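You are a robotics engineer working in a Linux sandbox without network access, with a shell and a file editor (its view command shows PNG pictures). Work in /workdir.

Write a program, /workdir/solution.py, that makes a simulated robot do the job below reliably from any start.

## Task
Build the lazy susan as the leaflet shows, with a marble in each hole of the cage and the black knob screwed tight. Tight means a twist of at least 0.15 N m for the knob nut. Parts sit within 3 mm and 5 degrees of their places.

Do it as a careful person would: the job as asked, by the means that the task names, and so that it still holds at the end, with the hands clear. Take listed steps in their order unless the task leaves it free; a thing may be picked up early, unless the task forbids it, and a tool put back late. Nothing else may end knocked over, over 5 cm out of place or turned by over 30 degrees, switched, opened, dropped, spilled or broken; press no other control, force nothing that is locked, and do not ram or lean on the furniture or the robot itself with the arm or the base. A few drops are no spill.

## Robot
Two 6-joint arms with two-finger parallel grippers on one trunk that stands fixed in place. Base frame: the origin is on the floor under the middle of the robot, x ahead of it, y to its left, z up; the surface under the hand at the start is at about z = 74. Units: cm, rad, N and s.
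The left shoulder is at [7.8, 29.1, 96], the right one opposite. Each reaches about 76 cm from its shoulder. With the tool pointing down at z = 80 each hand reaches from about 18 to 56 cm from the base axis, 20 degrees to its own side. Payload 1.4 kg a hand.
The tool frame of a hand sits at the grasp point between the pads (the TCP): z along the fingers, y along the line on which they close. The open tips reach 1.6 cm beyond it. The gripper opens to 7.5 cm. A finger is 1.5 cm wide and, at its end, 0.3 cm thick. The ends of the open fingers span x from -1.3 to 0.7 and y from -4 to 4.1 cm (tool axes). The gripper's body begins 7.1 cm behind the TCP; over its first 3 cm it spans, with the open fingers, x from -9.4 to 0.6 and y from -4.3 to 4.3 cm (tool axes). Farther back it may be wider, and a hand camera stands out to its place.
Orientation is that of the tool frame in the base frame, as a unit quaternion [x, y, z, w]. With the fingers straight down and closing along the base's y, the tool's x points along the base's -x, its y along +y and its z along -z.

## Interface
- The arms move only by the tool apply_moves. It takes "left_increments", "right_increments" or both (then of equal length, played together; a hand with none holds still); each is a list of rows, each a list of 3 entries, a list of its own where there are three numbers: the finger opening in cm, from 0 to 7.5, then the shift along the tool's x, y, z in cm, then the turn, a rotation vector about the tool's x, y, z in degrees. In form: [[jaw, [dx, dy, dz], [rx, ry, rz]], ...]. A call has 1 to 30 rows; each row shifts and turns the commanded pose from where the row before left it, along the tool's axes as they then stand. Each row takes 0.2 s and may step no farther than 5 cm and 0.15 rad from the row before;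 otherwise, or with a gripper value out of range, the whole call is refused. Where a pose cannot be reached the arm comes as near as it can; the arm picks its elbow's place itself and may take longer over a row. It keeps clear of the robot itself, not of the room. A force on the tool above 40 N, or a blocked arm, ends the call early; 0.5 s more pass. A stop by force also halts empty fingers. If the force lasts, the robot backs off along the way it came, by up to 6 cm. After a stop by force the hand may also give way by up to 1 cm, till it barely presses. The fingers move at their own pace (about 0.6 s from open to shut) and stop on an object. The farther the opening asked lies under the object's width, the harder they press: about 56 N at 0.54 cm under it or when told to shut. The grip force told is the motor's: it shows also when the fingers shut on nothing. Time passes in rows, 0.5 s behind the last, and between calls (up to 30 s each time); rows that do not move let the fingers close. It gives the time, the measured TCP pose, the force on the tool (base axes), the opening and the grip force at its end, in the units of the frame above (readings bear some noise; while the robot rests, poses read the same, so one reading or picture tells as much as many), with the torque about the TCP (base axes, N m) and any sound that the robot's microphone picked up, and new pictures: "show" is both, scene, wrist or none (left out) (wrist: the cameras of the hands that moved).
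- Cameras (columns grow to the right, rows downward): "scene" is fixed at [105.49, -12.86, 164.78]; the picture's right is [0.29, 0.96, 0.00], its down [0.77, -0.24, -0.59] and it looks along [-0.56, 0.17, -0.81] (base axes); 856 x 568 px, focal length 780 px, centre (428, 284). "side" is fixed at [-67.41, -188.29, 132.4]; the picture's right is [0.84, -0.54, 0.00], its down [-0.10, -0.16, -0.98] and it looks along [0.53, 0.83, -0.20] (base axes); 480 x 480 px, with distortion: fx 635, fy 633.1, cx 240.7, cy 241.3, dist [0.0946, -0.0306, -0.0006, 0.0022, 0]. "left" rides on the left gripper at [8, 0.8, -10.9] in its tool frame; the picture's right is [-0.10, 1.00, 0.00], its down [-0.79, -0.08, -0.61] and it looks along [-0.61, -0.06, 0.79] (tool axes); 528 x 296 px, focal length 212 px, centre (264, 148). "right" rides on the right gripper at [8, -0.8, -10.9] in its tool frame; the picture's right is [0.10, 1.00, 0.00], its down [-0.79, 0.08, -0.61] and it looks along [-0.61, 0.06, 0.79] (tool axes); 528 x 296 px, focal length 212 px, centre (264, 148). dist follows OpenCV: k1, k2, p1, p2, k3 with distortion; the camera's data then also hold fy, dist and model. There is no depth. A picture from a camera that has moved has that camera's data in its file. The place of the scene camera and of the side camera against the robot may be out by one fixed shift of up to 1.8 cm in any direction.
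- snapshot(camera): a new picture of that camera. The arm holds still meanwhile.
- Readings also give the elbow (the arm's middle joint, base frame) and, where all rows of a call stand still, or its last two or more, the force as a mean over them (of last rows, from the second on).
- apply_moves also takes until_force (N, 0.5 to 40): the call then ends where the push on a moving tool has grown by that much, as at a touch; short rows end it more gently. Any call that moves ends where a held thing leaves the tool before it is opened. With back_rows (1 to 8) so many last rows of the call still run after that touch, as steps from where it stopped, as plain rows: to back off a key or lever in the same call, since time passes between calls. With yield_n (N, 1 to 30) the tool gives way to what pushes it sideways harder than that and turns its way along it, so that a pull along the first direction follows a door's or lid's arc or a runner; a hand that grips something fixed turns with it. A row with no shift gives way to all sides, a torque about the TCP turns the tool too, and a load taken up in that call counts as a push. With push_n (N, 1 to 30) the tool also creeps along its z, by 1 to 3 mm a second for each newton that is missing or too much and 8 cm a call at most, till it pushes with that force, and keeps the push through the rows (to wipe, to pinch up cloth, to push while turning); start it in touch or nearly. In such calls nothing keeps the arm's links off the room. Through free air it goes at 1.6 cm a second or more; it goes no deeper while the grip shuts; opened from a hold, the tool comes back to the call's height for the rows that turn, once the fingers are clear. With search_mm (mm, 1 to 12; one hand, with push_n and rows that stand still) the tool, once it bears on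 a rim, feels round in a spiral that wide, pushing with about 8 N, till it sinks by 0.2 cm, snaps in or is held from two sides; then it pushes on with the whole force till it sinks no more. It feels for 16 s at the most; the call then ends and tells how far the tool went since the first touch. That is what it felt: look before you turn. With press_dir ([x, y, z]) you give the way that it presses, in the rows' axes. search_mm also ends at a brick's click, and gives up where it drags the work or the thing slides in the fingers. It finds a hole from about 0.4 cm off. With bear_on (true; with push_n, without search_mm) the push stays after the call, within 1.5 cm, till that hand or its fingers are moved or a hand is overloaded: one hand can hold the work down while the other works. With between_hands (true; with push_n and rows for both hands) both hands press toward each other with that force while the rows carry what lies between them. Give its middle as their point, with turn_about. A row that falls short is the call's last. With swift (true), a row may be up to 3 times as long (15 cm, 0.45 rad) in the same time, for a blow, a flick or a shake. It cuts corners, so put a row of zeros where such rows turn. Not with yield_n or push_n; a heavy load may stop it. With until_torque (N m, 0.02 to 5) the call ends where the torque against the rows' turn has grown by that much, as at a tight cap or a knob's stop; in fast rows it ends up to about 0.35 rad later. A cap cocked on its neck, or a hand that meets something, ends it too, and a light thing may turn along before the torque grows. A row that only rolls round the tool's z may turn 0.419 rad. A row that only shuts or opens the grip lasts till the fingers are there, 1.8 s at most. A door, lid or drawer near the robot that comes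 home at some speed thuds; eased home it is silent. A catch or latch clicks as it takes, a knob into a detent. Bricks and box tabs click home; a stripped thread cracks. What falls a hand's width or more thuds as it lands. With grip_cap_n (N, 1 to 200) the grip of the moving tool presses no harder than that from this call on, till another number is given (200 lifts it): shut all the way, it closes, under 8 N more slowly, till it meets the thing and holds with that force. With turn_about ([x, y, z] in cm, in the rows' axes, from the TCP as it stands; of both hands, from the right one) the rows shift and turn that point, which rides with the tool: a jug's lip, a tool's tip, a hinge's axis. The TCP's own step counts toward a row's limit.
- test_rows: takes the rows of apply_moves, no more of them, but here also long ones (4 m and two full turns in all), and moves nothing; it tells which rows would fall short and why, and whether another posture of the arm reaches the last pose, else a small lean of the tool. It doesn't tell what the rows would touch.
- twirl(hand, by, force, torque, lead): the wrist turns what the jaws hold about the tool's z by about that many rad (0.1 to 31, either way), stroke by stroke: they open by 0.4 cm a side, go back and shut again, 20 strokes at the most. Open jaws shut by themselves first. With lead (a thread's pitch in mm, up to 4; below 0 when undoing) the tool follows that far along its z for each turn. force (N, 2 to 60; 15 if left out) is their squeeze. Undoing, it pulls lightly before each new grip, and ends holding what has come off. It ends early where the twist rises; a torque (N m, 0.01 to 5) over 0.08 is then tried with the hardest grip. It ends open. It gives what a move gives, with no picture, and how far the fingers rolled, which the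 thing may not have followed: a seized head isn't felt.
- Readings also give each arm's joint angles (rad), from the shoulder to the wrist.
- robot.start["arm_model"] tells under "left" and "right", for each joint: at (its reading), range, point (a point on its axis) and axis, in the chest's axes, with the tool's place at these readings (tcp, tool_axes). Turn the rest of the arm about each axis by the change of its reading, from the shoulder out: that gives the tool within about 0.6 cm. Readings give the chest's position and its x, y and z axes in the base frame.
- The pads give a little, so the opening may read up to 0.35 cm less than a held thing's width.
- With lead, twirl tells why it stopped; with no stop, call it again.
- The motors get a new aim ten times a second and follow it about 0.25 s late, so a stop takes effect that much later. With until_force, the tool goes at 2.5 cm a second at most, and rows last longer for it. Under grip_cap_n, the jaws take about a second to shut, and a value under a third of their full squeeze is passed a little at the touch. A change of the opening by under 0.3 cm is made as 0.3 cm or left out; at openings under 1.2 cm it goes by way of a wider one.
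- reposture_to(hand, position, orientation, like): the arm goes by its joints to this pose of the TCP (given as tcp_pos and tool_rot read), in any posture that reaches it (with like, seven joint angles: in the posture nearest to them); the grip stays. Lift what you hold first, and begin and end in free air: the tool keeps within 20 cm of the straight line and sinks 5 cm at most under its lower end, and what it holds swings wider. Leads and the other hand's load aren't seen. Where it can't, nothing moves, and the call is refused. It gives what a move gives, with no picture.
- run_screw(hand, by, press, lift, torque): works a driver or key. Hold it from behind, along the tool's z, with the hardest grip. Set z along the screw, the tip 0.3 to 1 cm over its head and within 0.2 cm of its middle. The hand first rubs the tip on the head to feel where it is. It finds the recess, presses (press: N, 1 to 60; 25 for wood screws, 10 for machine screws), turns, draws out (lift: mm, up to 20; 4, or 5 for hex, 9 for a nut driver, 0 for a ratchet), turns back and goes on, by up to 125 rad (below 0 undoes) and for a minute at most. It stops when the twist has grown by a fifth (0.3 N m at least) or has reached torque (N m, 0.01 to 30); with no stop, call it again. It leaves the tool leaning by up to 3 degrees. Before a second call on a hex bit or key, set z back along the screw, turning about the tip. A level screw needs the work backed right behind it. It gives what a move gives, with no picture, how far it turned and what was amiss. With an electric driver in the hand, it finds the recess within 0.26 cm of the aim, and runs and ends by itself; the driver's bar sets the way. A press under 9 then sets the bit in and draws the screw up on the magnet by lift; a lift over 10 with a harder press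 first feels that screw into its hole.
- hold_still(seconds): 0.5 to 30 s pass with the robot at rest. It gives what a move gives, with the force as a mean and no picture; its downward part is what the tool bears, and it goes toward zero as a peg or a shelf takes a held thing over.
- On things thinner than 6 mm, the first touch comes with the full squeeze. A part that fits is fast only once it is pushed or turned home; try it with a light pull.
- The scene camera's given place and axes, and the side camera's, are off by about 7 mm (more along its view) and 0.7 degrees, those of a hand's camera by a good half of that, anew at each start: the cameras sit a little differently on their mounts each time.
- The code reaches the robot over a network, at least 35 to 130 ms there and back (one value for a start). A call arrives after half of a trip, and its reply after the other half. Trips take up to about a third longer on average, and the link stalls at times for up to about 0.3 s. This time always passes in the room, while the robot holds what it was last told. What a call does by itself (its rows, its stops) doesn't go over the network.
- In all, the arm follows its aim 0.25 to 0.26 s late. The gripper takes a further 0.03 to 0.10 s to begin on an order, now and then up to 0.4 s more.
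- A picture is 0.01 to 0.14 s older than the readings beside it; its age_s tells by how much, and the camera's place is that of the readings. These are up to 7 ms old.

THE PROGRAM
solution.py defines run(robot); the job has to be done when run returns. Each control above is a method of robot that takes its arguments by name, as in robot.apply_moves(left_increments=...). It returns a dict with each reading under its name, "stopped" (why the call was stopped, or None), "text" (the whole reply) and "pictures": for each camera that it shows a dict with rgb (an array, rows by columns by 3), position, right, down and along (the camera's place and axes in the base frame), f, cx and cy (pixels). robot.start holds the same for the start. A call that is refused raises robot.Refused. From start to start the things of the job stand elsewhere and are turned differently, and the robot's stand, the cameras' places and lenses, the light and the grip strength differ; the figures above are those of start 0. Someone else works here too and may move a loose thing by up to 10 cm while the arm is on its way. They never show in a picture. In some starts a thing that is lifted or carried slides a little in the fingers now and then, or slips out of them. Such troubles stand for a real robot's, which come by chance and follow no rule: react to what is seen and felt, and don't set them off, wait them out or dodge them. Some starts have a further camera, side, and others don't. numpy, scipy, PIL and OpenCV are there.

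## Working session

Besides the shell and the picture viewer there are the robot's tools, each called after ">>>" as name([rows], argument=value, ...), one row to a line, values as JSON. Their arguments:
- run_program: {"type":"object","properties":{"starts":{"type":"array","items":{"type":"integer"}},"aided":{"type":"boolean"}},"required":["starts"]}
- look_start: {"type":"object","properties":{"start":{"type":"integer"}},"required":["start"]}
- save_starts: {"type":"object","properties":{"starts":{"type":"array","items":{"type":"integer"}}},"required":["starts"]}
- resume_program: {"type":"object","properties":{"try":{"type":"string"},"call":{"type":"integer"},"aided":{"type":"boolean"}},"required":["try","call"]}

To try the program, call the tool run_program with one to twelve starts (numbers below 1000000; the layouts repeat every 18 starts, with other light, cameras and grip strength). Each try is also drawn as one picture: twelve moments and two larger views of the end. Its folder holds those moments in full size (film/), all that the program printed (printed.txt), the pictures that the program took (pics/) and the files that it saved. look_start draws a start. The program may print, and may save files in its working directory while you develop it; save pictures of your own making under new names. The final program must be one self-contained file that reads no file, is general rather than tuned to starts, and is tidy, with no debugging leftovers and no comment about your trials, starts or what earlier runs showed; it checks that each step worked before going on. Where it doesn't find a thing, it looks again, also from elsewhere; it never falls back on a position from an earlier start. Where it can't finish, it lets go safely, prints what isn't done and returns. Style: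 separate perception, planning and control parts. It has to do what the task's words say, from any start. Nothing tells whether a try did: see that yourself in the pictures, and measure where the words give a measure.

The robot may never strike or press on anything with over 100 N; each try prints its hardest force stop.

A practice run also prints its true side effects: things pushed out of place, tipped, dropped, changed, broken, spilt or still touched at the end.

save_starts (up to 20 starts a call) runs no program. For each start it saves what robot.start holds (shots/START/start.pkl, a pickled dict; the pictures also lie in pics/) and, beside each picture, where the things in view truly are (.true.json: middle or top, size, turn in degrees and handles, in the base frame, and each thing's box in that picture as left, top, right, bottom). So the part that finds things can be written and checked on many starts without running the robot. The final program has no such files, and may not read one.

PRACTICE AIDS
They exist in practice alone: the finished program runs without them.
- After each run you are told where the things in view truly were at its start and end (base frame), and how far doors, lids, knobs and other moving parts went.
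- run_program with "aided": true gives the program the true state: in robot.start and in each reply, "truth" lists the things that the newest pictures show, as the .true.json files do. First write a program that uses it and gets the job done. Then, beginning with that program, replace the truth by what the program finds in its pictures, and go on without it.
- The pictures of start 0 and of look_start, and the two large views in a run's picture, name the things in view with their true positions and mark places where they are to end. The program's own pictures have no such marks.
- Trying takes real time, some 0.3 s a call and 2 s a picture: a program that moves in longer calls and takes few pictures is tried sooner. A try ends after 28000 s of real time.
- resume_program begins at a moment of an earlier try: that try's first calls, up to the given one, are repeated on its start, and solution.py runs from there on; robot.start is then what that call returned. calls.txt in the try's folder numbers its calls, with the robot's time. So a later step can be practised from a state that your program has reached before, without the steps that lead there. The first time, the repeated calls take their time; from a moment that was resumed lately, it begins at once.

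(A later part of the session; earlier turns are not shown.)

>>> run_program(starts=[9001,9002,9003,9004,9005,9006,9007,9008,9009,9010,9011,9012])

```text
start 9001: the program ran to its end; ended at 1316 s after 813 calls; force stops 0; side effects: none; picture: runs/056_start9001/film.png
truly, at the start (base frame, cm): turntable base middle [57.0, -15.5, 78.8], turned -13.0 degrees; bush middle [65.5, -52.0, 77.3], turned -90.0 degrees; marble cage middle [62.0, -40.0, 75.6], turned -90.0 degrees; marble middle [46.5, -34.7, 76.2], turned 140.0 degrees; marble middle [50.5, -39.8, 75.9], turned 180.0 degrees; marble middle [26.8, -47.5, 75.1], turned -53.0 degrees; marble middle [39.6, -31.2, 75.1], turned 158.0 degrees; marble middle [27.0, -34.2, 75.1], turned 49.0 degrees; marble middle [45.6, -46.5, 76.2], turned 98.0 degrees; turntable top middle [54.4, 12.7, 76.2], turned -94.0 degrees; thick washer middle [58.0, -52.0, 75.0], turned -90.0 degrees; knob nut middle [41.5, -57.1, 76.0], turned 119.0 degrees; yellow t-shirt middle [51.7, -73.7, 76.3], its own corners (two of the hem, then the upper outer ends) [[53.7, -82.5, 74.2], [59.6, -75.5, 75.5], [60.5, -68.1, 75.1], [41.6, -77.1, 74.1]], the middle of its top edge [55.0, -62.9, 75.4], 24% lying open; turntable tray middle [54.4, 12.7, 74.7], turned -94.0 degrees; marble tray middle [56.5, -43.5, 75.0], turned -90.0 degrees
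truly, at the end (base frame, cm): turntable base middle [30.7, -5.3, 78.8], turned -16.0 degrees; bush middle [30.7, -5.3, 78.7], turned -28.0 degrees; marble cage middle [30.8, -5.3, 77.0], turned -36.0 degrees; marble middle [25.8, -1.6, 77.1], turned 155.0 degrees; marble middle [35.8, -8.9, 77.1], turned -136.0 degrees; marble middle [30.0, -11.4, 77.1], turned -7.0 degrees; marble middle [25.0, -7.7, 77.1], turned -168.0 degrees; marble middle [36.4, -2.8, 77.1], turned 101.0 degrees; marble middle [31.5, 0.9, 77.1], turned 170.0 degrees; turntable top middle [30.7, -5.3, 79.8], turned -133.0 degrees; thick washer middle [30.7, -5.3, 81.9], turned -25.0 degrees; knob nut middle [30.7, -5.3, 84.4], turned -143.0 degrees; marble tray middle [56.5, -43.5, 75.0], turned -90.0 degrees; turntable tray middle [54.4, 12.7, 74.7], turned -94.0 degrees
The lazy susan is built.

start 9002: the program ran to its end; ended at 1216 s after 733 calls; force stops 0; side effects: none; picture: runs/056_start9002/film.png
truly, at the start (base frame, cm): turntable base middle [54.6, -2.6, 78.8], turned 75.0 degrees; bush middle [65.5, -42.0, 77.3], turned -90.0 degrees; marble cage middle [62.0, -30.0, 75.6], turned -90.0 degrees; marble middle [50.5, -29.8, 75.9], turned 26.0 degrees; marble middle [34.3, -21.1, 75.1], turned 138.0 degrees; marble middle [44.0, -36.3, 76.2], turned -2.0 degrees; marble middle [45.7, -25.0, 75.9], turned 180.0 degrees; marble middle [45.7, -29.8, 75.9], turned 60.0 degrees; marble middle [43.9, -42.3, 75.7], turned -169.0 degrees; turntable top middle [54.3, 26.8, 76.2], turned -84.0 degrees; thick washer middle [58.0, -42.0, 75.0], turned -90.0 degrees; knob nut middle [25.7, -32.9, 76.0], turned -84.0 degrees; yellow t-shirt middle [51.7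, -63.7, 76.3], its own corners (two of the hem, then the upper outer ends) [[53.7, -72.5, 74.2], [59.6, -65.5, 75.5], [60.5, -58.1, 75.1], [41.6, -67.1, 74.1]], the middle of its top edge [55.0, -52.9, 75.4], 24% lying open; turntable tray middle [54.3, 26.8, 74.7], turned -84.0 degrees; marble tray middle [56.5, -33.5, 75.0], turned -90.0 degrees
truly, at the end (base frame, cm): turntable base middle [30.0, 1.0, 78.8], turned 79.0 degrees; bush middle [29.9, 1.1, 78.7], turned -27.0 degrees; marble cage middle [30.0, 1.1, 77.1], turned -38.0 degrees; marble middle [34.8, -2.8, 77.1], turned 74.0 degrees; marble middle [24.3, -1.3, 77.1], turned 147.0 degrees; marble middle [29.1, -5.1, 77.1], turned 85.0 degrees; marble middle [35.7, 3.4, 77.1], turned 180.0 degrees; marble middle [30.7, 7.3, 77.1], turned 170.0 degrees; marble middle [25.1, 4.9, 77.1], turned -94.0 degrees; turntable top middle [30.0, 1.1, 79.8], turned -132.0 degrees; thick washer middle [30.0, 1.0, 81.9], turned -27.0 degrees; knob nut middle [30.0, 1.0, 84.4], turned 55.0 degrees; turntable tray middle [54.3, 26.8, 74.7], turned -84.0 degrees; marble tray middle [56.5, -33.5, 75.0], turned -90.0 degrees
The lazy susan is built.

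start 9003: the program ran to its end; ended at 1354 s after 830 calls; force stops 0; side effects: none; picture: runs/056_start9003/film.png
truly, at the start (base frame, cm): turntable base middle [54.8, 4.0, 78.8], turned -92.0 degrees; bush middle [65.5, -32.0, 77.3], turned -90.0 degrees; marble cage middle [62.0, -20.0, 75.6], turned -90.0 degrees; marble middle [48.3, -6.1, 75.1], turned 22.0 degrees; marble middle [39.0, -21.1, 75.1], turned 83.0 degrees; marble middle [34.7, -27.4, 75.1], turned 162.0 degrees; marble middle [49.8, -20.2, 76.2], turned -67.0 degrees; marble middle [45.7, -19.8, 75.9], turned -180.0 degrees; marble middle [52.0, -31.4, 75.7], turned 81.0 degrees; turntable top middle [54.9, 34.3, 76.2], turned -90.0 degrees; thick washer middle [58.0, -32.0, 75.0], turned -90.0 degrees; knob nut middle [43.8, -31.5, 76.6], turned -10.0 degrees; yellow t-shirt middle [51.7, -53.6, 76.3], its own corners (two of the hem, then the upper outer ends) [[53.7, -62.5, 74.2], [59.6, -55.5, 75.5], [60.5, -48.1, 75.1], [41.6, -57.1, 74.1]], the middle of its top edge [55.0, -42.9, 75.4], 24% lying open; turntable tray middle [54.9, 34.3, 74.7], turned -90.0 degrees; marble tray middle [56.5, -23.5, 75.0], turned -90.0 degrees
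truly, at the end (base frame, cm): turntable base middle [31.1, 0.3, 78.8], turned -91.0 degrees; bush middle [31.1, 0.3, 78.7], turned -31.0 degrees; marble cage middle [31.2, 0.3, 77.0], turned -50.0 degrees; marble middle [33.3, 6.3, 77.1], turned 76.0 degrees; marble middle [29.2, -5.4, 77.1], turned 130.0 degrees; marble middle [35.3, -4.3, 77.1], turned -135.0 degrees; marble middle [25.1, -0.8, 77.1], turned -55.0 degrees; marble middle [37.2, 1.4, 77.1], turned -150.0 degrees; marble middle [27.2, 5.2, 77.1], turned 143.0 degrees; turntable top middle [31.2, 0.3, 79.8], turned -148.0 degrees; thick washer middle [31.1, 0.2, 81.9], turned -54.0 degrees; knob nut middle [31.1, 0.3, 84.4], turned 77.0 degrees; turntable tray middle [54.9, 34.3, 74.7], turned -90.0 degrees; marble tray middle [56.5, -23.5, 75.0], turned -90.0 degrees; yellow t-shirt middle [51.7, -53.6, 76.3], its own corners (two of the hem, then the upper outer ends) [[53.7, -62.5, 74.2], [59.6, -55.5, 75.5], [60.5, -48.1, 75.1], [41.6, -57.1, 74.1]], the middle of its top edge [55.0, -42.9, 75.4], 24% lying open
The lazy susan is built.

start 9004: the program ran to its end; ended at 1332 s after 787 calls; force stops 0; side effects: none; picture: runs/056_start9004/film.png
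truly, at the start (base frame, cm): turntable base middle [57.5, -4.9, 78.8], turned -87.0 degrees; bush middle [65.5, -42.0, 77.3], turned -90.0 degrees; marble cage middle [62.0, -30.0, 75.6], turned -90.0 degrees; marble middle [50.5, -25.0, 75.9], turned 180.0 degrees; marble middle [50.5, -29.8, 75.9], turned 180.0 degrees; marble middle [31.3, -34.4, 75.1], turned -133.0 degrees; marble middle [39.7, -28.3, 75.1], turned 171.0 degrees; marble middle [45.7, -25.0, 75.9], turned 17.0 degrees; marble middle [48.2, -47.4, 75.1], turned 77.0 degrees; turntable top middle [54.9, 27.2, 76.2], turned -84.0 degrees; thick washer middle [58.0, -42.0, 75.0], turned -90.0 degrees; knob nut middle [43.9, -39.1, 76.6], turned -5.0 degrees; yellow t-shirt middle [51.7, -63.7, 76.3], its own corners (two of the hem, then the upper outer ends) [[53.7, -72.5, 74.2], [59.6, -65.5, 75.5], [60.5, -58.1, 75.1], [41.6, -67.1, 74.1]], the middle of its top edge [55.0, -52.9, 75.4], 24% lying open; turntable tray middle [54.9, 27.2, 74.7], turned -84.0 degrees; marble tray middle [56.5, -33.5, 75.0], turned -90.0 degrees
truly, at the end (base frame, cm): turntable base middle [29.6, -0.2, 78.8], turned -87.0 degrees; bush middle [29.6, -0.2, 78.7], turned -27.0 degrees; marble cage middle [29.7, -0.1, 77.0], turned -41.0 degrees; marble middle [35.6, 2.0, 77.1], turned 174.0 degrees; marble middle [30.9, 6.0, 77.1], turned -134.0 degrees; marble middle [34.5, -4.1, 77.1], turned -83.0 degrees; marble middle [28.6, -6.3, 77.1], turned -118.0 degrees; marble middle [24.9, 3.8, 77.1], turned 37.0 degrees; marble middle [23.8, -2.2, 77.1], turned -175.0 degrees; turntable top middle [29.6, -0.1, 79.8], turned -130.0 degrees; thick washer middle [29.7, -0.2, 81.9], turned -28.0 degrees; knob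 nut middle [29.6, -0.2, 84.4], turned 30.0 degrees; turntable tray middle [54.9, 27.1, 74.7], turned -84.0 degrees; marble tray middle [56.5, -33.5, 75.0], turned -90.0 degrees
The lazy susan is built.

start 9005: the program ran to its end; ended at 1380 s after 800 calls; force stops 0; side effects: none; picture: runs/056_start9005/film.png
truly, at the start (base frame, cm): turntable base middle [50.6, -5.1, 78.8], turned 15.0 degrees; bush middle [65.5, -47.0, 77.3], turned -90.0 degrees; marble cage middle [62.0, -35.0, 75.6], turned -90.0 degrees; marble middle [39.6, -36.8, 75.1], turned 2.0 degrees; marble middle [50.5, -34.8, 75.9], turned 180.0 degrees; marble middle [52.1, -47.8, 75.7], turned -16.0 degrees; marble middle [40.2, -31.6, 75.1], turned -56.0 degrees; marble middle [50.9, -28.6, 76.2], turned -11.0 degrees; marble middle [45.8, -48.2, 75.7], turned -53.0 degrees; turntable top middle [54.7, 23.6, 76.2], turned -94.0 degrees; thick washer middle [58.0, -47.0, 75.0], turned -90.0 degrees; knob nut middle [23.6, -38.8, 76.0], turned 166.0 degrees; turntable tray middle [54.7, 23.6, 74.7], turned -94.0 degrees; yellow t-shirt middle [51.7, -68.7, 76.3], its own corners (two of the hem, then the upper outer ends) [[53.7, -77.5, 74.2], [59.6, -70.5, 75.5], [60.5, -63.1, 75.1], [41.6, -72.1, 74.1]], the middle of its top edge [55.0, -57.9, 75.4], 24% lying open; marble tray middle [56.5, -38.5, 75.0], turned -90.0 degrees
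truly, at the end (base frame, cm): turntable base middle [30.1, -1.2, 78.8], turned 14.0 degrees; bush middle [30.1, -1.2, 78.7], turned -26.0 degrees; marble cage middle [30.1, -1.1, 77.0], turned -35.0 degrees; marble middle [29.7, -7.3, 77.1], turned 27.0 degrees; marble middle [25.1, 2.4, 77.1], turned -96.0 degrees; marble middle [35.3, -4.6, 77.1], turned 95.0 degrees; marble middle [24.4, -3.8, 77.1], turned -58.0 degrees; marble middle [35.7, 1.5, 77.1], turned 110.0 degrees; marble middle [30.6, 5.1, 77.1], turned -78.0 degrees; turntable top middle [30.1, -1.1, 79.8], turned -140.0 degrees; thick washer middle [30.1, -1.2, 81.9], turned -22.0 degrees; knob nut middle [30.1, -1.2, 84.4], turned -99.0 degrees; marble tray middle [56.5, -38.5, 75.0], turned -90.0 degrees; turntable tray middle [54.7, 23.6, 74.7], turned -94.0 degrees
The lazy susan is built.

start 9006: the program ran to its end; ended at 1331 s after 778 calls; force stops 0; side effects: none; picture: runs/056_start9006/film.png
truly, at the start (base frame, cm): turntable base middle [48.9, -0.5, 78.8], turned 87.0 degrees; bush middle [65.5, -37.0, 77.3], turned -90.0 degrees; marble cage middle [62.0, -25.0, 75.6], turned -90.0 degrees; marble middle [47.2, -18.4, 76.2], turned 60.0 degrees; marble middle [39.5, -24.5, 75.1], turned 52.0 degrees; marble middle [43.7, -33.7, 75.7], turned -77.0 degrees; marble middle [39.4, -16.9, 75.1], turned -1.0 degrees; marble middle [45.7, -24.8, 75.9], turned -180.0 degrees; marble middle [50.9, -38.8, 75.7], turned 109.0 degrees; turntable top middle [54.4, 31.2, 76.2], turned -94.0 degrees; thick washer middle [58.0, -37.0, 75.0], turned -90.0 degrees; knob nut middle [36.1, -42.3, 76.0], turned -118.0 degrees; marble tray middle [56.5, -28.5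, 75.0], turned -90.0 degrees; turntable tray middle [54.4, 31.2, 74.7], turned -94.0 degrees
truly, at the end (base frame, cm): turntable base middle [30.4, -1.7, 78.8], turned 88.0 degrees; bush middle [30.4, -1.7, 78.7], turned -39.0 degrees; marble cage middle [30.4, -1.6, 77.0], turned -47.0 degrees; marble middle [32.3, 4.4, 77.1], turned 95.0 degrees; marble middle [26.1, 2.9, 77.1], turned 100.0 degrees; marble middle [28.6, -7.7, 77.1], turned -68.0 degrees; marble middle [34.6, -6.1, 77.1], turned 90.0 degrees; marble middle [36.5, -0.1, 77.1], turned -144.0 degrees; marble middle [24.4, -3.0, 77.1], turned 47.0 degrees; turntable top middle [30.4, -1.6, 79.8], turned -155.0 degrees; thick washer middle [30.4, -1.7, 81.9], turned -32.0 degrees; knob nut middle [30.4, -1.7, 84.4], turned -22.0 degrees; turntable tray middle [54.4, 31.2, 74.7], turned -94.0 degrees; marble tray middle [56.5, -28.5, 75.0], turned -90.0 degrees; yellow t-shirt middle [51.7, -58.6, 76.3], its own corners (two of the hem, then the upper outer ends) [[53.7, -67.5, 74.2], [59.6, -60.5, 75.5], [60.5, -53.1, 75.1], [41.6, -62.1, 74.1]], the middle of its top edge [55.0, -47.9, 75.4], 24% lying open
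The lazy susan is built.

start 9007: the program ran to its end; ended at 1262 s after 782 calls; force stops 0; side effects: none; picture: runs/056_start9007/film.png
truly, at the start (base frame, cm): turntable base middle [59.2, 4.8, 78.8], turned -167.0 degrees; bush middle [65.5, -32.0, 77.3], turned -90.0 degrees; marble cage middle [62.0, -20.0, 75.6], turned -90.0 degrees; marble middle [50.5, -15.0, 75.9], turned 180.0 degrees; marble middle [50.5, -19.8, 75.9], turned 180.0 degrees; marble middle [50.5, -24.6, 75.9], turned 180.0 degrees; marble middle [46.0, -12.9, 76.2], turned -93.0 degrees; marble middle [39.3, -19.2, 75.1], turned 152.0 degrees; marble middle [39.5, -24.1, 75.1], turned -76.0 degrees; turntable top middle [56.7, 34.6, 76.2], turned -89.0 degrees; thick washer middle [58.0, -32.0, 75.0], turned -90.0 degrees; knob nut middle [45.8, -32.3, 76.6], turned 3.0 degrees; yellow t-shirt middle [51.7, -53.7, 76.3], its own corners (two of the hem, then the upper outer ends) [[53.7, -62.5, 74.2], [59.6, -55.5, 75.5], [60.5, -48.1, 75.1], [41.6, -57.1, 74.1]], the middle of its top edge [55.0, -42.9, 75.4], 24% lying open; turntable tray middle [56.7, 34.6, 74.7], turned -89.0 degrees; marble tray middle [56.5, -23.5, 75.0], turned -90.0 degrees
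truly, at the end (base frame, cm): turntable base middle [30.4, -0.8, 78.8], turned -171.0 degrees; bush middle [30.4, -0.8, 78.7], turned -40.0 degrees; marble cage middle [30.5, -0.8, 77.0], turned -58.0 degrees; marble middle [24.3, -0.9, 77.1], turned -159.0 degrees; marble middle [33.8, -6.0, 77.1], turned 159.0 degrees; marble middle [27.6, -6.2, 77.1], turned -157.0 degrees; marble middle [27.2, 4.5, 77.1], turned 27.0 degrees; marble middle [36.7, -0.7, 77.1], turned -125.0 degrees; marble middle [33.3, 4.6, 77.1], turned -35.0 degrees; turntable top middle [30.4, -0.8, 79.8], turned -149.0 degrees; thick washer middle [30.4, -0.8, 81.9], turned -40.0 degrees; knob nut middle [30.4, -0.8, 84.4], turned 11.0 degrees; turntable tray middle [56.7, 34.6, 74.7], turned -89.0 degrees; marble tray middle [56.5, -23.6, 75.0], turned -90.0 degrees; yellow t-shirt middle [51.7, -53.7, 76.3], its own corners (two of the hem, then the upper outer ends) [[53.7, -62.5, 74.2], [59.6, -55.5, 75.5], [60.5, -48.1, 75.1], [41.6, -57.1, 74.1]], the middle of its top edge [55.0, -42.9, 75.4], 24% lying open
truly, parts that move: brown carton back bottom flap turns from 90 (shut) to 0 (open) degrees: 0 at the start, 0 to 0 on the way, 0 at the end; brown carton right bottom flap turns from 90 (shut) to 0 (open) degrees: -0 at the start, -0 to -0 on the way, -0 at the end; brown carton front bottom flap turns from 90 (shut) to 0 (open) degrees: 0 at the start, 0 to 0 on the way, 0 at the end; brown carton left bottom flap turns from 90 (shut) to 0 (open) degrees: 0 at the start, 0 to 0 on the way, 0 at the end
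The lazy susan is built.

start 9008: the program ran to its end; ended at 1264 s after 768 calls; force stops 0; side effects: none; picture: runs/056_start9008/film.png
truly, at the start (base frame, cm): turntable base middle [52.0, 1.0, 78.8], turned 101.0 degrees; bush middle [65.5, -37.0, 77.3], turned -90.0 degrees; marble cage middle [62.0, -25.0, 75.6], turned -90.0 degrees; marble middle [44.0, -22.4, 76.2], turned 0.0 degrees; marble middle [39.1, -24.8, 75.1], turned 130.0 degrees; marble middle [52.4, -38.7, 75.7], turned -9.0 degrees; marble middle [39.5, -19.7, 75.1], turned 46.0 degrees; marble middle [48.5, -24.4, 76.2], turned 165.0 degrees; marble middle [36.0, -29.8, 75.1], turned 53.0 degrees; turntable top middle [54.1, 27.3, 76.2], turned -90.0 degrees; thick washer middle [58.0, -37.0, 75.0], turned -90.0 degrees; knob nut middle [34.5, -36.4, 76.0], turned 99.0 degrees; turntable tray middle [54.1, 27.3, 74.7], turned -90.0 degrees; marble tray middle [56.5, -28.5, 75.0], turned -90.0 degrees
truly, at the end (base frame, cm): turntable base middle [30.1, 1.4, 78.8], turned 98.0 degrees; bush middle [30.2, 1.4, 78.7], turned -30.0 degrees; marble cage middle [30.2, 1.4, 77.0], turned -42.0 degrees; marble middle [36.2, 3.4, 77.1], turned 40.0 degrees; marble middle [28.8, -4.7, 77.1], turned 17.0 degrees; marble middle [34.8, -2.6, 77.1], turned 121.0 degrees; marble middle [24.4, -0.5, 77.1], turned 29.0 degrees; marble middle [25.6, 5.6, 77.1], turned -126.0 degrees; marble middle [31.4, 7.5, 77.1], turned 10.0 degrees; turntable top middle [30.2, 1.4, 79.8], turned -137.0 degrees; thick washer middle [30.2, 1.4, 81.9], turned -22.0 degrees; knob nut middle [30.1, 1.4, 84.4], turned -101.0 degrees; turntable tray middle [54.1, 27.3, 74.7], turned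 -90.0 degrees; marble tray middle [56.5, -28.5, 75.0], turned -90.0 degrees; yellow t-shirt middle [51.7, -58.6, 76.3], its own corners (two of the hem, then the upper outer ends) [[53.7, -67.5, 74.2], [59.6, -60.5, 75.5], [60.5, -53.1, 75.1], [41.6, -62.1, 74.1]], the middle of its top edge [55.0, -47.9, 75.4], 24% lying open
The lazy susan is built.

start 9009: the program ran to its end; ended at 1282 s after 762 calls; force stops 0; side effects: none; picture: runs/056_start9009/film.png
truly, at the start (base frame, cm): turntable base middle [57.3, -5.7, 78.8], turned 22.0 degrees; bush middle [65.5, -42.0, 77.3], turned -90.0 degrees; marble cage middle [62.0, -30.0, 75.6], turned -90.0 degrees; marble middle [46.0, -23.4, 76.2], turned 63.0 degrees; marble middle [51.0, -28.8, 76.2], turned -160.0 degrees; marble middle [39.2, -32.5, 75.1], turned -87.0 degrees; marble middle [39.5, -20.1, 75.1], turned 41.0 degrees; marble middle [45.7, -29.8, 75.9], turned 180.0 degrees; marble middle [50.5, -38.6, 75.7], turned -68.0 degrees; turntable top middle [55.4, 22.1, 76.2], turned -85.0 degrees; thick washer middle [58.0, -42.0, 75.0], turned -90.0 degrees; knob nut middle [44.6, -47.2, 76.0], turned -59.0 degrees; turntable tray middle [55.4, 22.1, 74.7], turned -85.0 degrees; yellow t-shirt middle [51.7, -63.7, 76.3], its own corners (two of the hem, then the upper outer ends) [[53.7, -72.5, 74.2], [59.6, -65.5, 75.5], [60.5, -58.1, 75.1], [41.6, -67.1, 74.1]], the middle of its top edge [55.0, -52.9, 75.4], 24% lying open; marble tray middle [56.5, -33.5, 75.0], turned -90.0 degrees
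truly, at the end (base frame, cm): turntable base middle [30.5, 0.6, 78.8], turned 20.0 degrees; bush middle [30.5, 0.6, 78.7], turned -24.0 degrees; marble cage middle [30.5, 0.6, 77.0], turned -39.0 degrees; marble middle [24.7, -1.6, 77.1], turned 3.0 degrees; marble middle [29.4, -5.5, 77.1], turned -138.0 degrees; marble middle [36.3, 2.8, 77.1], turned -39.0 degrees; marble middle [31.6, 6.9, 77.1], turned 64.0 degrees; marble middle [25.8, 4.5, 77.1], turned -100.0 degrees; marble middle [35.4, -3.2, 77.1], turned 60.0 degrees; turntable top middle [30.6, 0.6, 79.8], turned -127.0 degrees; thick washer middle [30.5, 0.5, 81.9], turned -27.0 degrees; knob nut middle [30.5, 0.6, 84.4], turned 22.0 degrees; marble tray middle [56.5, -33.5, 75.0], turned -90.0 degrees; turntable tray middle [55.4, 22.1, 74.7], turned -85.0 degrees; yellow t-shirt middle [51.7, -63.7, 76.3], its own corners (two of the hem, then the upper outer ends) [[53.7, -72.5, 74.2], [59.6, -65.5, 75.5], [60.5, -58.1, 75.1], [41.6, -67.1, 74.1]], the middle of its top edge [55.0, -52.9, 75.4], 24% lying open
The lazy susan is built.

start 9010: the program ran to its end; ended at 1365 s after 781 calls; force stops 0; side effects: none; picture: runs/056_start9010/film.png
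truly, at the start (base frame, cm): turntable base middle [47.4, -6.3, 78.8], turned -161.0 degrees; bush middle [65.5, -42.0, 77.3], turned -90.0 degrees; marble cage middle [62.0, -30.0, 75.6], turned -90.0 degrees; marble middle [50.5, -25.0, 75.9], turned 180.0 degrees; marble middle [36.2, -21.3, 75.1], turned 49.0 degrees; marble middle [39.3, -40.2, 75.1], turned 164.0 degrees; marble middle [39.2, -27.2, 75.1], turned -65.0 degrees; marble middle [48.6, -29.2, 76.2], turned 110.0 degrees; marble middle [50.5, -34.6, 75.9], turned 27.0 degrees; turntable top middle [55.1, 27.1, 76.2], turned -88.0 degrees; thick washer middle [58.0, -42.0, 75.0], turned -90.0 degrees; knob nut middle [51.0, -44.0, 76.6], turned 149.0 degrees; turntable tray middle [55.1, 27.1, 74.7], turned -88.0 degrees; yellow t-shirt middle [51.7, -63.7, 76.3], its own corners (two of the hem, then the upper outer ends) [[53.7, -72.5, 74.2], [59.6, -65.5, 75.5], [60.5, -58.1, 75.1], [41.6, -67.1, 74.1]], the middle of its top edge [55.0, -52.9, 75.4], 24% lying open; marble tray middle [56.5, -33.5, 75.0], turned -90.0 degrees
truly, at the end (base frame, cm): turntable base middle [30.4, 1.6, 78.8], turned -161.0 degrees; bush middle [30.4, 1.6, 78.7], turned -37.0 degrees; marble cage middle [30.5, 1.7, 77.0], turned -37.0 degrees; marble middle [31.2, 7.9, 77.1], turned -160.0 degrees; marble middle [35.5, -2.0, 77.1], turned 103.0 degrees; marble middle [29.7, -4.5, 77.1], turned -95.0 degrees; marble middle [24.8, -0.9, 77.1], turned 2.0 degrees; marble middle [36.1, 4.1, 77.1], turned 157.0 degrees; marble middle [25.5, 5.4, 77.1], turned 34.0 degrees; turntable top middle [30.4, 1.6, 79.8], turned -135.0 degrees; thick washer middle [30.4, 1.6, 81.9], turned -24.0 degrees; knob nut middle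 [30.4, 1.6, 84.4], turned -119.0 degrees; marble tray middle [56.5, -33.5, 75.0], turned -90.0 degrees; turntable tray middle [55.2, 27.1, 74.7], turned -88.0 degrees
The lazy susan is built.

start 9011: the program ran to its end; ended at 1253 s after 751 calls; force stops 0; side effects: none; picture: runs/056_start9011/film.png
truly, at the start (base frame, cm): turntable base middle [58.7, -8.1, 78.8], turned 95.0 degrees; bush middle [65.5, -42.0, 77.3], turned -90.0 degrees; marble cage middle [62.0, -30.0, 75.6], turned -90.0 degrees; marble middle [49.7, -32.4, 76.2], turned -30.0 degrees; marble middle [45.2, -25.9, 76.2], turned 49.0 degrees; marble middle [51.5, -52.0, 75.1], turned -167.0 degrees; marble middle [39.1, -29.1, 75.1], turned -67.0 degrees; marble middle [39.4, -22.9, 75.1], turned 82.0 degrees; marble middle [31.5, -45.2, 75.1], turned -135.0 degrees; turntable top middle [54.0, 25.2, 76.2], turned -89.0 degrees; thick washer middle [58.0, -42.0, 75.0], turned -90.0 degrees; knob nut middle [39.6, -39.2, 76.0], turned -1.0 degrees; yellow t-shirt middle [51.7, -63.7, 76.3], its own corners (two of the hem, then the upper outer ends) [[53.7, -72.5, 74.2], [59.6, -65.5, 75.5], [60.5, -58.1, 75.1], [41.6, -67.1, 74.1]], the middle of its top edge [55.0, -52.9, 75.4], 24% lying open; turntable tray middle [54.0, 25.2, 74.7], turned -89.0 degrees; marble tray middle [56.5, -33.5, 75.0], turned -90.0 degrees
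truly, at the end (base frame, cm): turntable base middle [31.1, 0.0, 78.8], turned 96.0 degrees; bush middle [31.1, 0.1, 78.7], turned -31.0 degrees; marble cage middle [31.1, 0.1, 77.0], turned -39.0 degrees; marble middle [36.0, -3.8, 77.1], turned -44.0 degrees; marble middle [32.1, 6.3, 77.1], turned 97.0 degrees; marble middle [30.3, -6.0, 77.1], turned -65.0 degrees; marble middle [36.9, 2.4, 77.1], turned -23.0 degrees; marble middle [26.3, 3.9, 77.1], turned 130.0 degrees; marble middle [25.2, -2.2, 77.1], turned -75.0 degrees; turntable top middle [31.1, 0.1, 79.8], turned -134.0 degrees; thick washer middle [31.1, 0.0, 81.9], turned -25.0 degrees; knob nut middle [31.1, 0.0, 84.4], turned 70.0 degrees; turntable tray middle [54.0, 25.2, 74.7], turned -89.0 degrees; marble tray middle [56.5, -33.5, 75.0], turned -90.0 degrees; yellow t-shirt middle [51.7, -63.6, 76.3], its own corners (two of the hem, then the upper outer ends) [[53.7, -72.5, 74.2], [59.6, -65.5, 75.5], [60.5, -58.1, 75.1], [41.6, -67.1, 74.1]], the middle of its top edge [55.3, -53.0, 75.4], 24% lying open
The lazy susan is built.

start 9012: the program ran to its end; ended at 1262 s after 751 calls; force stops 0; side effects: none; picture: runs/056_start9012/film.png
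truly, at the start (base frame, cm): turntable base middle [53.7, 1.6, 78.8], turned -119.0 degrees; bush middle [65.5, -37.0, 77.3], turned -90.0 degrees; marble cage middle [62.0, -25.0, 75.6], turned -90.0 degrees; marble middle [45.9, -26.5, 76.2], turned -56.0 degrees; marble middle [39.9, -20.4, 75.1], turned -11.0 degrees; marble middle [47.5, -38.7, 75.7], turned 140.0 degrees; marble middle [50.5, -24.8, 75.9], turned 60.0 degrees; marble middle [53.5, -35.9, 75.7], turned -80.0 degrees; marble middle [36.3, -28.3, 75.1], turned 24.0 degrees; turntable top middle [55.4, 31.9, 76.2], turned -94.0 degrees; thick washer middle [58.0, -37.0, 75.0], turned -90.0 degrees; knob nut middle [39.5, -36.5, 76.0], turned -103.0 degrees; yellow t-shirt middle [51.7, -58.7, 76.3], its own corners (two of the hem, then the upper outer ends) [[53.7, -67.5, 74.2], [59.6, -60.5, 75.5], [60.5, -53.1, 75.1], [41.6, -62.1, 74.1]], the middle of its top edge [55.0, -47.9, 75.4], 24% lying open; marble tray middle [56.5, -28.5, 75.0], turned -90.0 degrees
truly, at the end (base frame, cm): turntable base middle [30.4, 0.4, 78.8], turned -122.0 degrees; bush middle [30.5, 0.4, 78.7], turned -27.0 degrees; marble cage middle [30.5, 0.5, 77.0], turned -44.0 degrees; marble middle [32.0, 6.5, 77.1], turned 52.0 degrees; marble middle [29.1, -5.6, 77.1], turned 47.0 degrees; marble middle [26.0, 4.8, 77.1], turned -154.0 degrees; marble middle [36.5, 2.1, 77.1], turned 101.0 degrees; marble middle [35.0, -3.7, 77.1], turned -55.0 degrees; marble middle [24.7, -1.3, 77.1], turned 49.0 degrees; turntable top middle [30.5, 0.5, 79.8], turned -150.0 degrees; thick washer middle [30.5, 0.4, 81.9], turned -33.0 degrees; knob nut middle [30.4, 0.4, 84.4], turned -22.0 degrees; marble tray middle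 [56.5, -28.5, 75.0], turned -90.0 degrees; turntable tray middle [55.4, 31.9, 74.7], turned -94.0 degrees; yellow t-shirt middle [51.7, -58.7, 76.3], its own corners (two of the hem, then the upper outer ends) [[53.7, -67.5, 74.2], [59.6, -60.5, 75.5], [60.5, -53.1, 75.1], [41.6, -62.1, 74.1]], the middle of its top edge [55.0, -47.9, 75.4], 24% lying open
The lazy susan is built.
```

```bash
cd /workdir; cmp solution.py final_d.py && echo same; ls runs/056_start9001; tail -12 runs/056_start9001/calls.txt | cut -c1-330
```

```text
same
calls.txt
film
film.png
pics
printed.txt
solution.py
802 1297.8 s apply_moves
803 1299.0 s apply_moves
804 1301.8 s apply_moves
805 1303.6 s apply_moves
806 1304.7 s apply_moves
807 1305.8 s apply_moves
808 1307.0 s apply_moves
809 1308.3 s apply_moves
810 1310.3 s apply_moves
811 1311.9 s apply_moves
812 1312.6 s apply_moves
813 1316.1 s apply_moves
```

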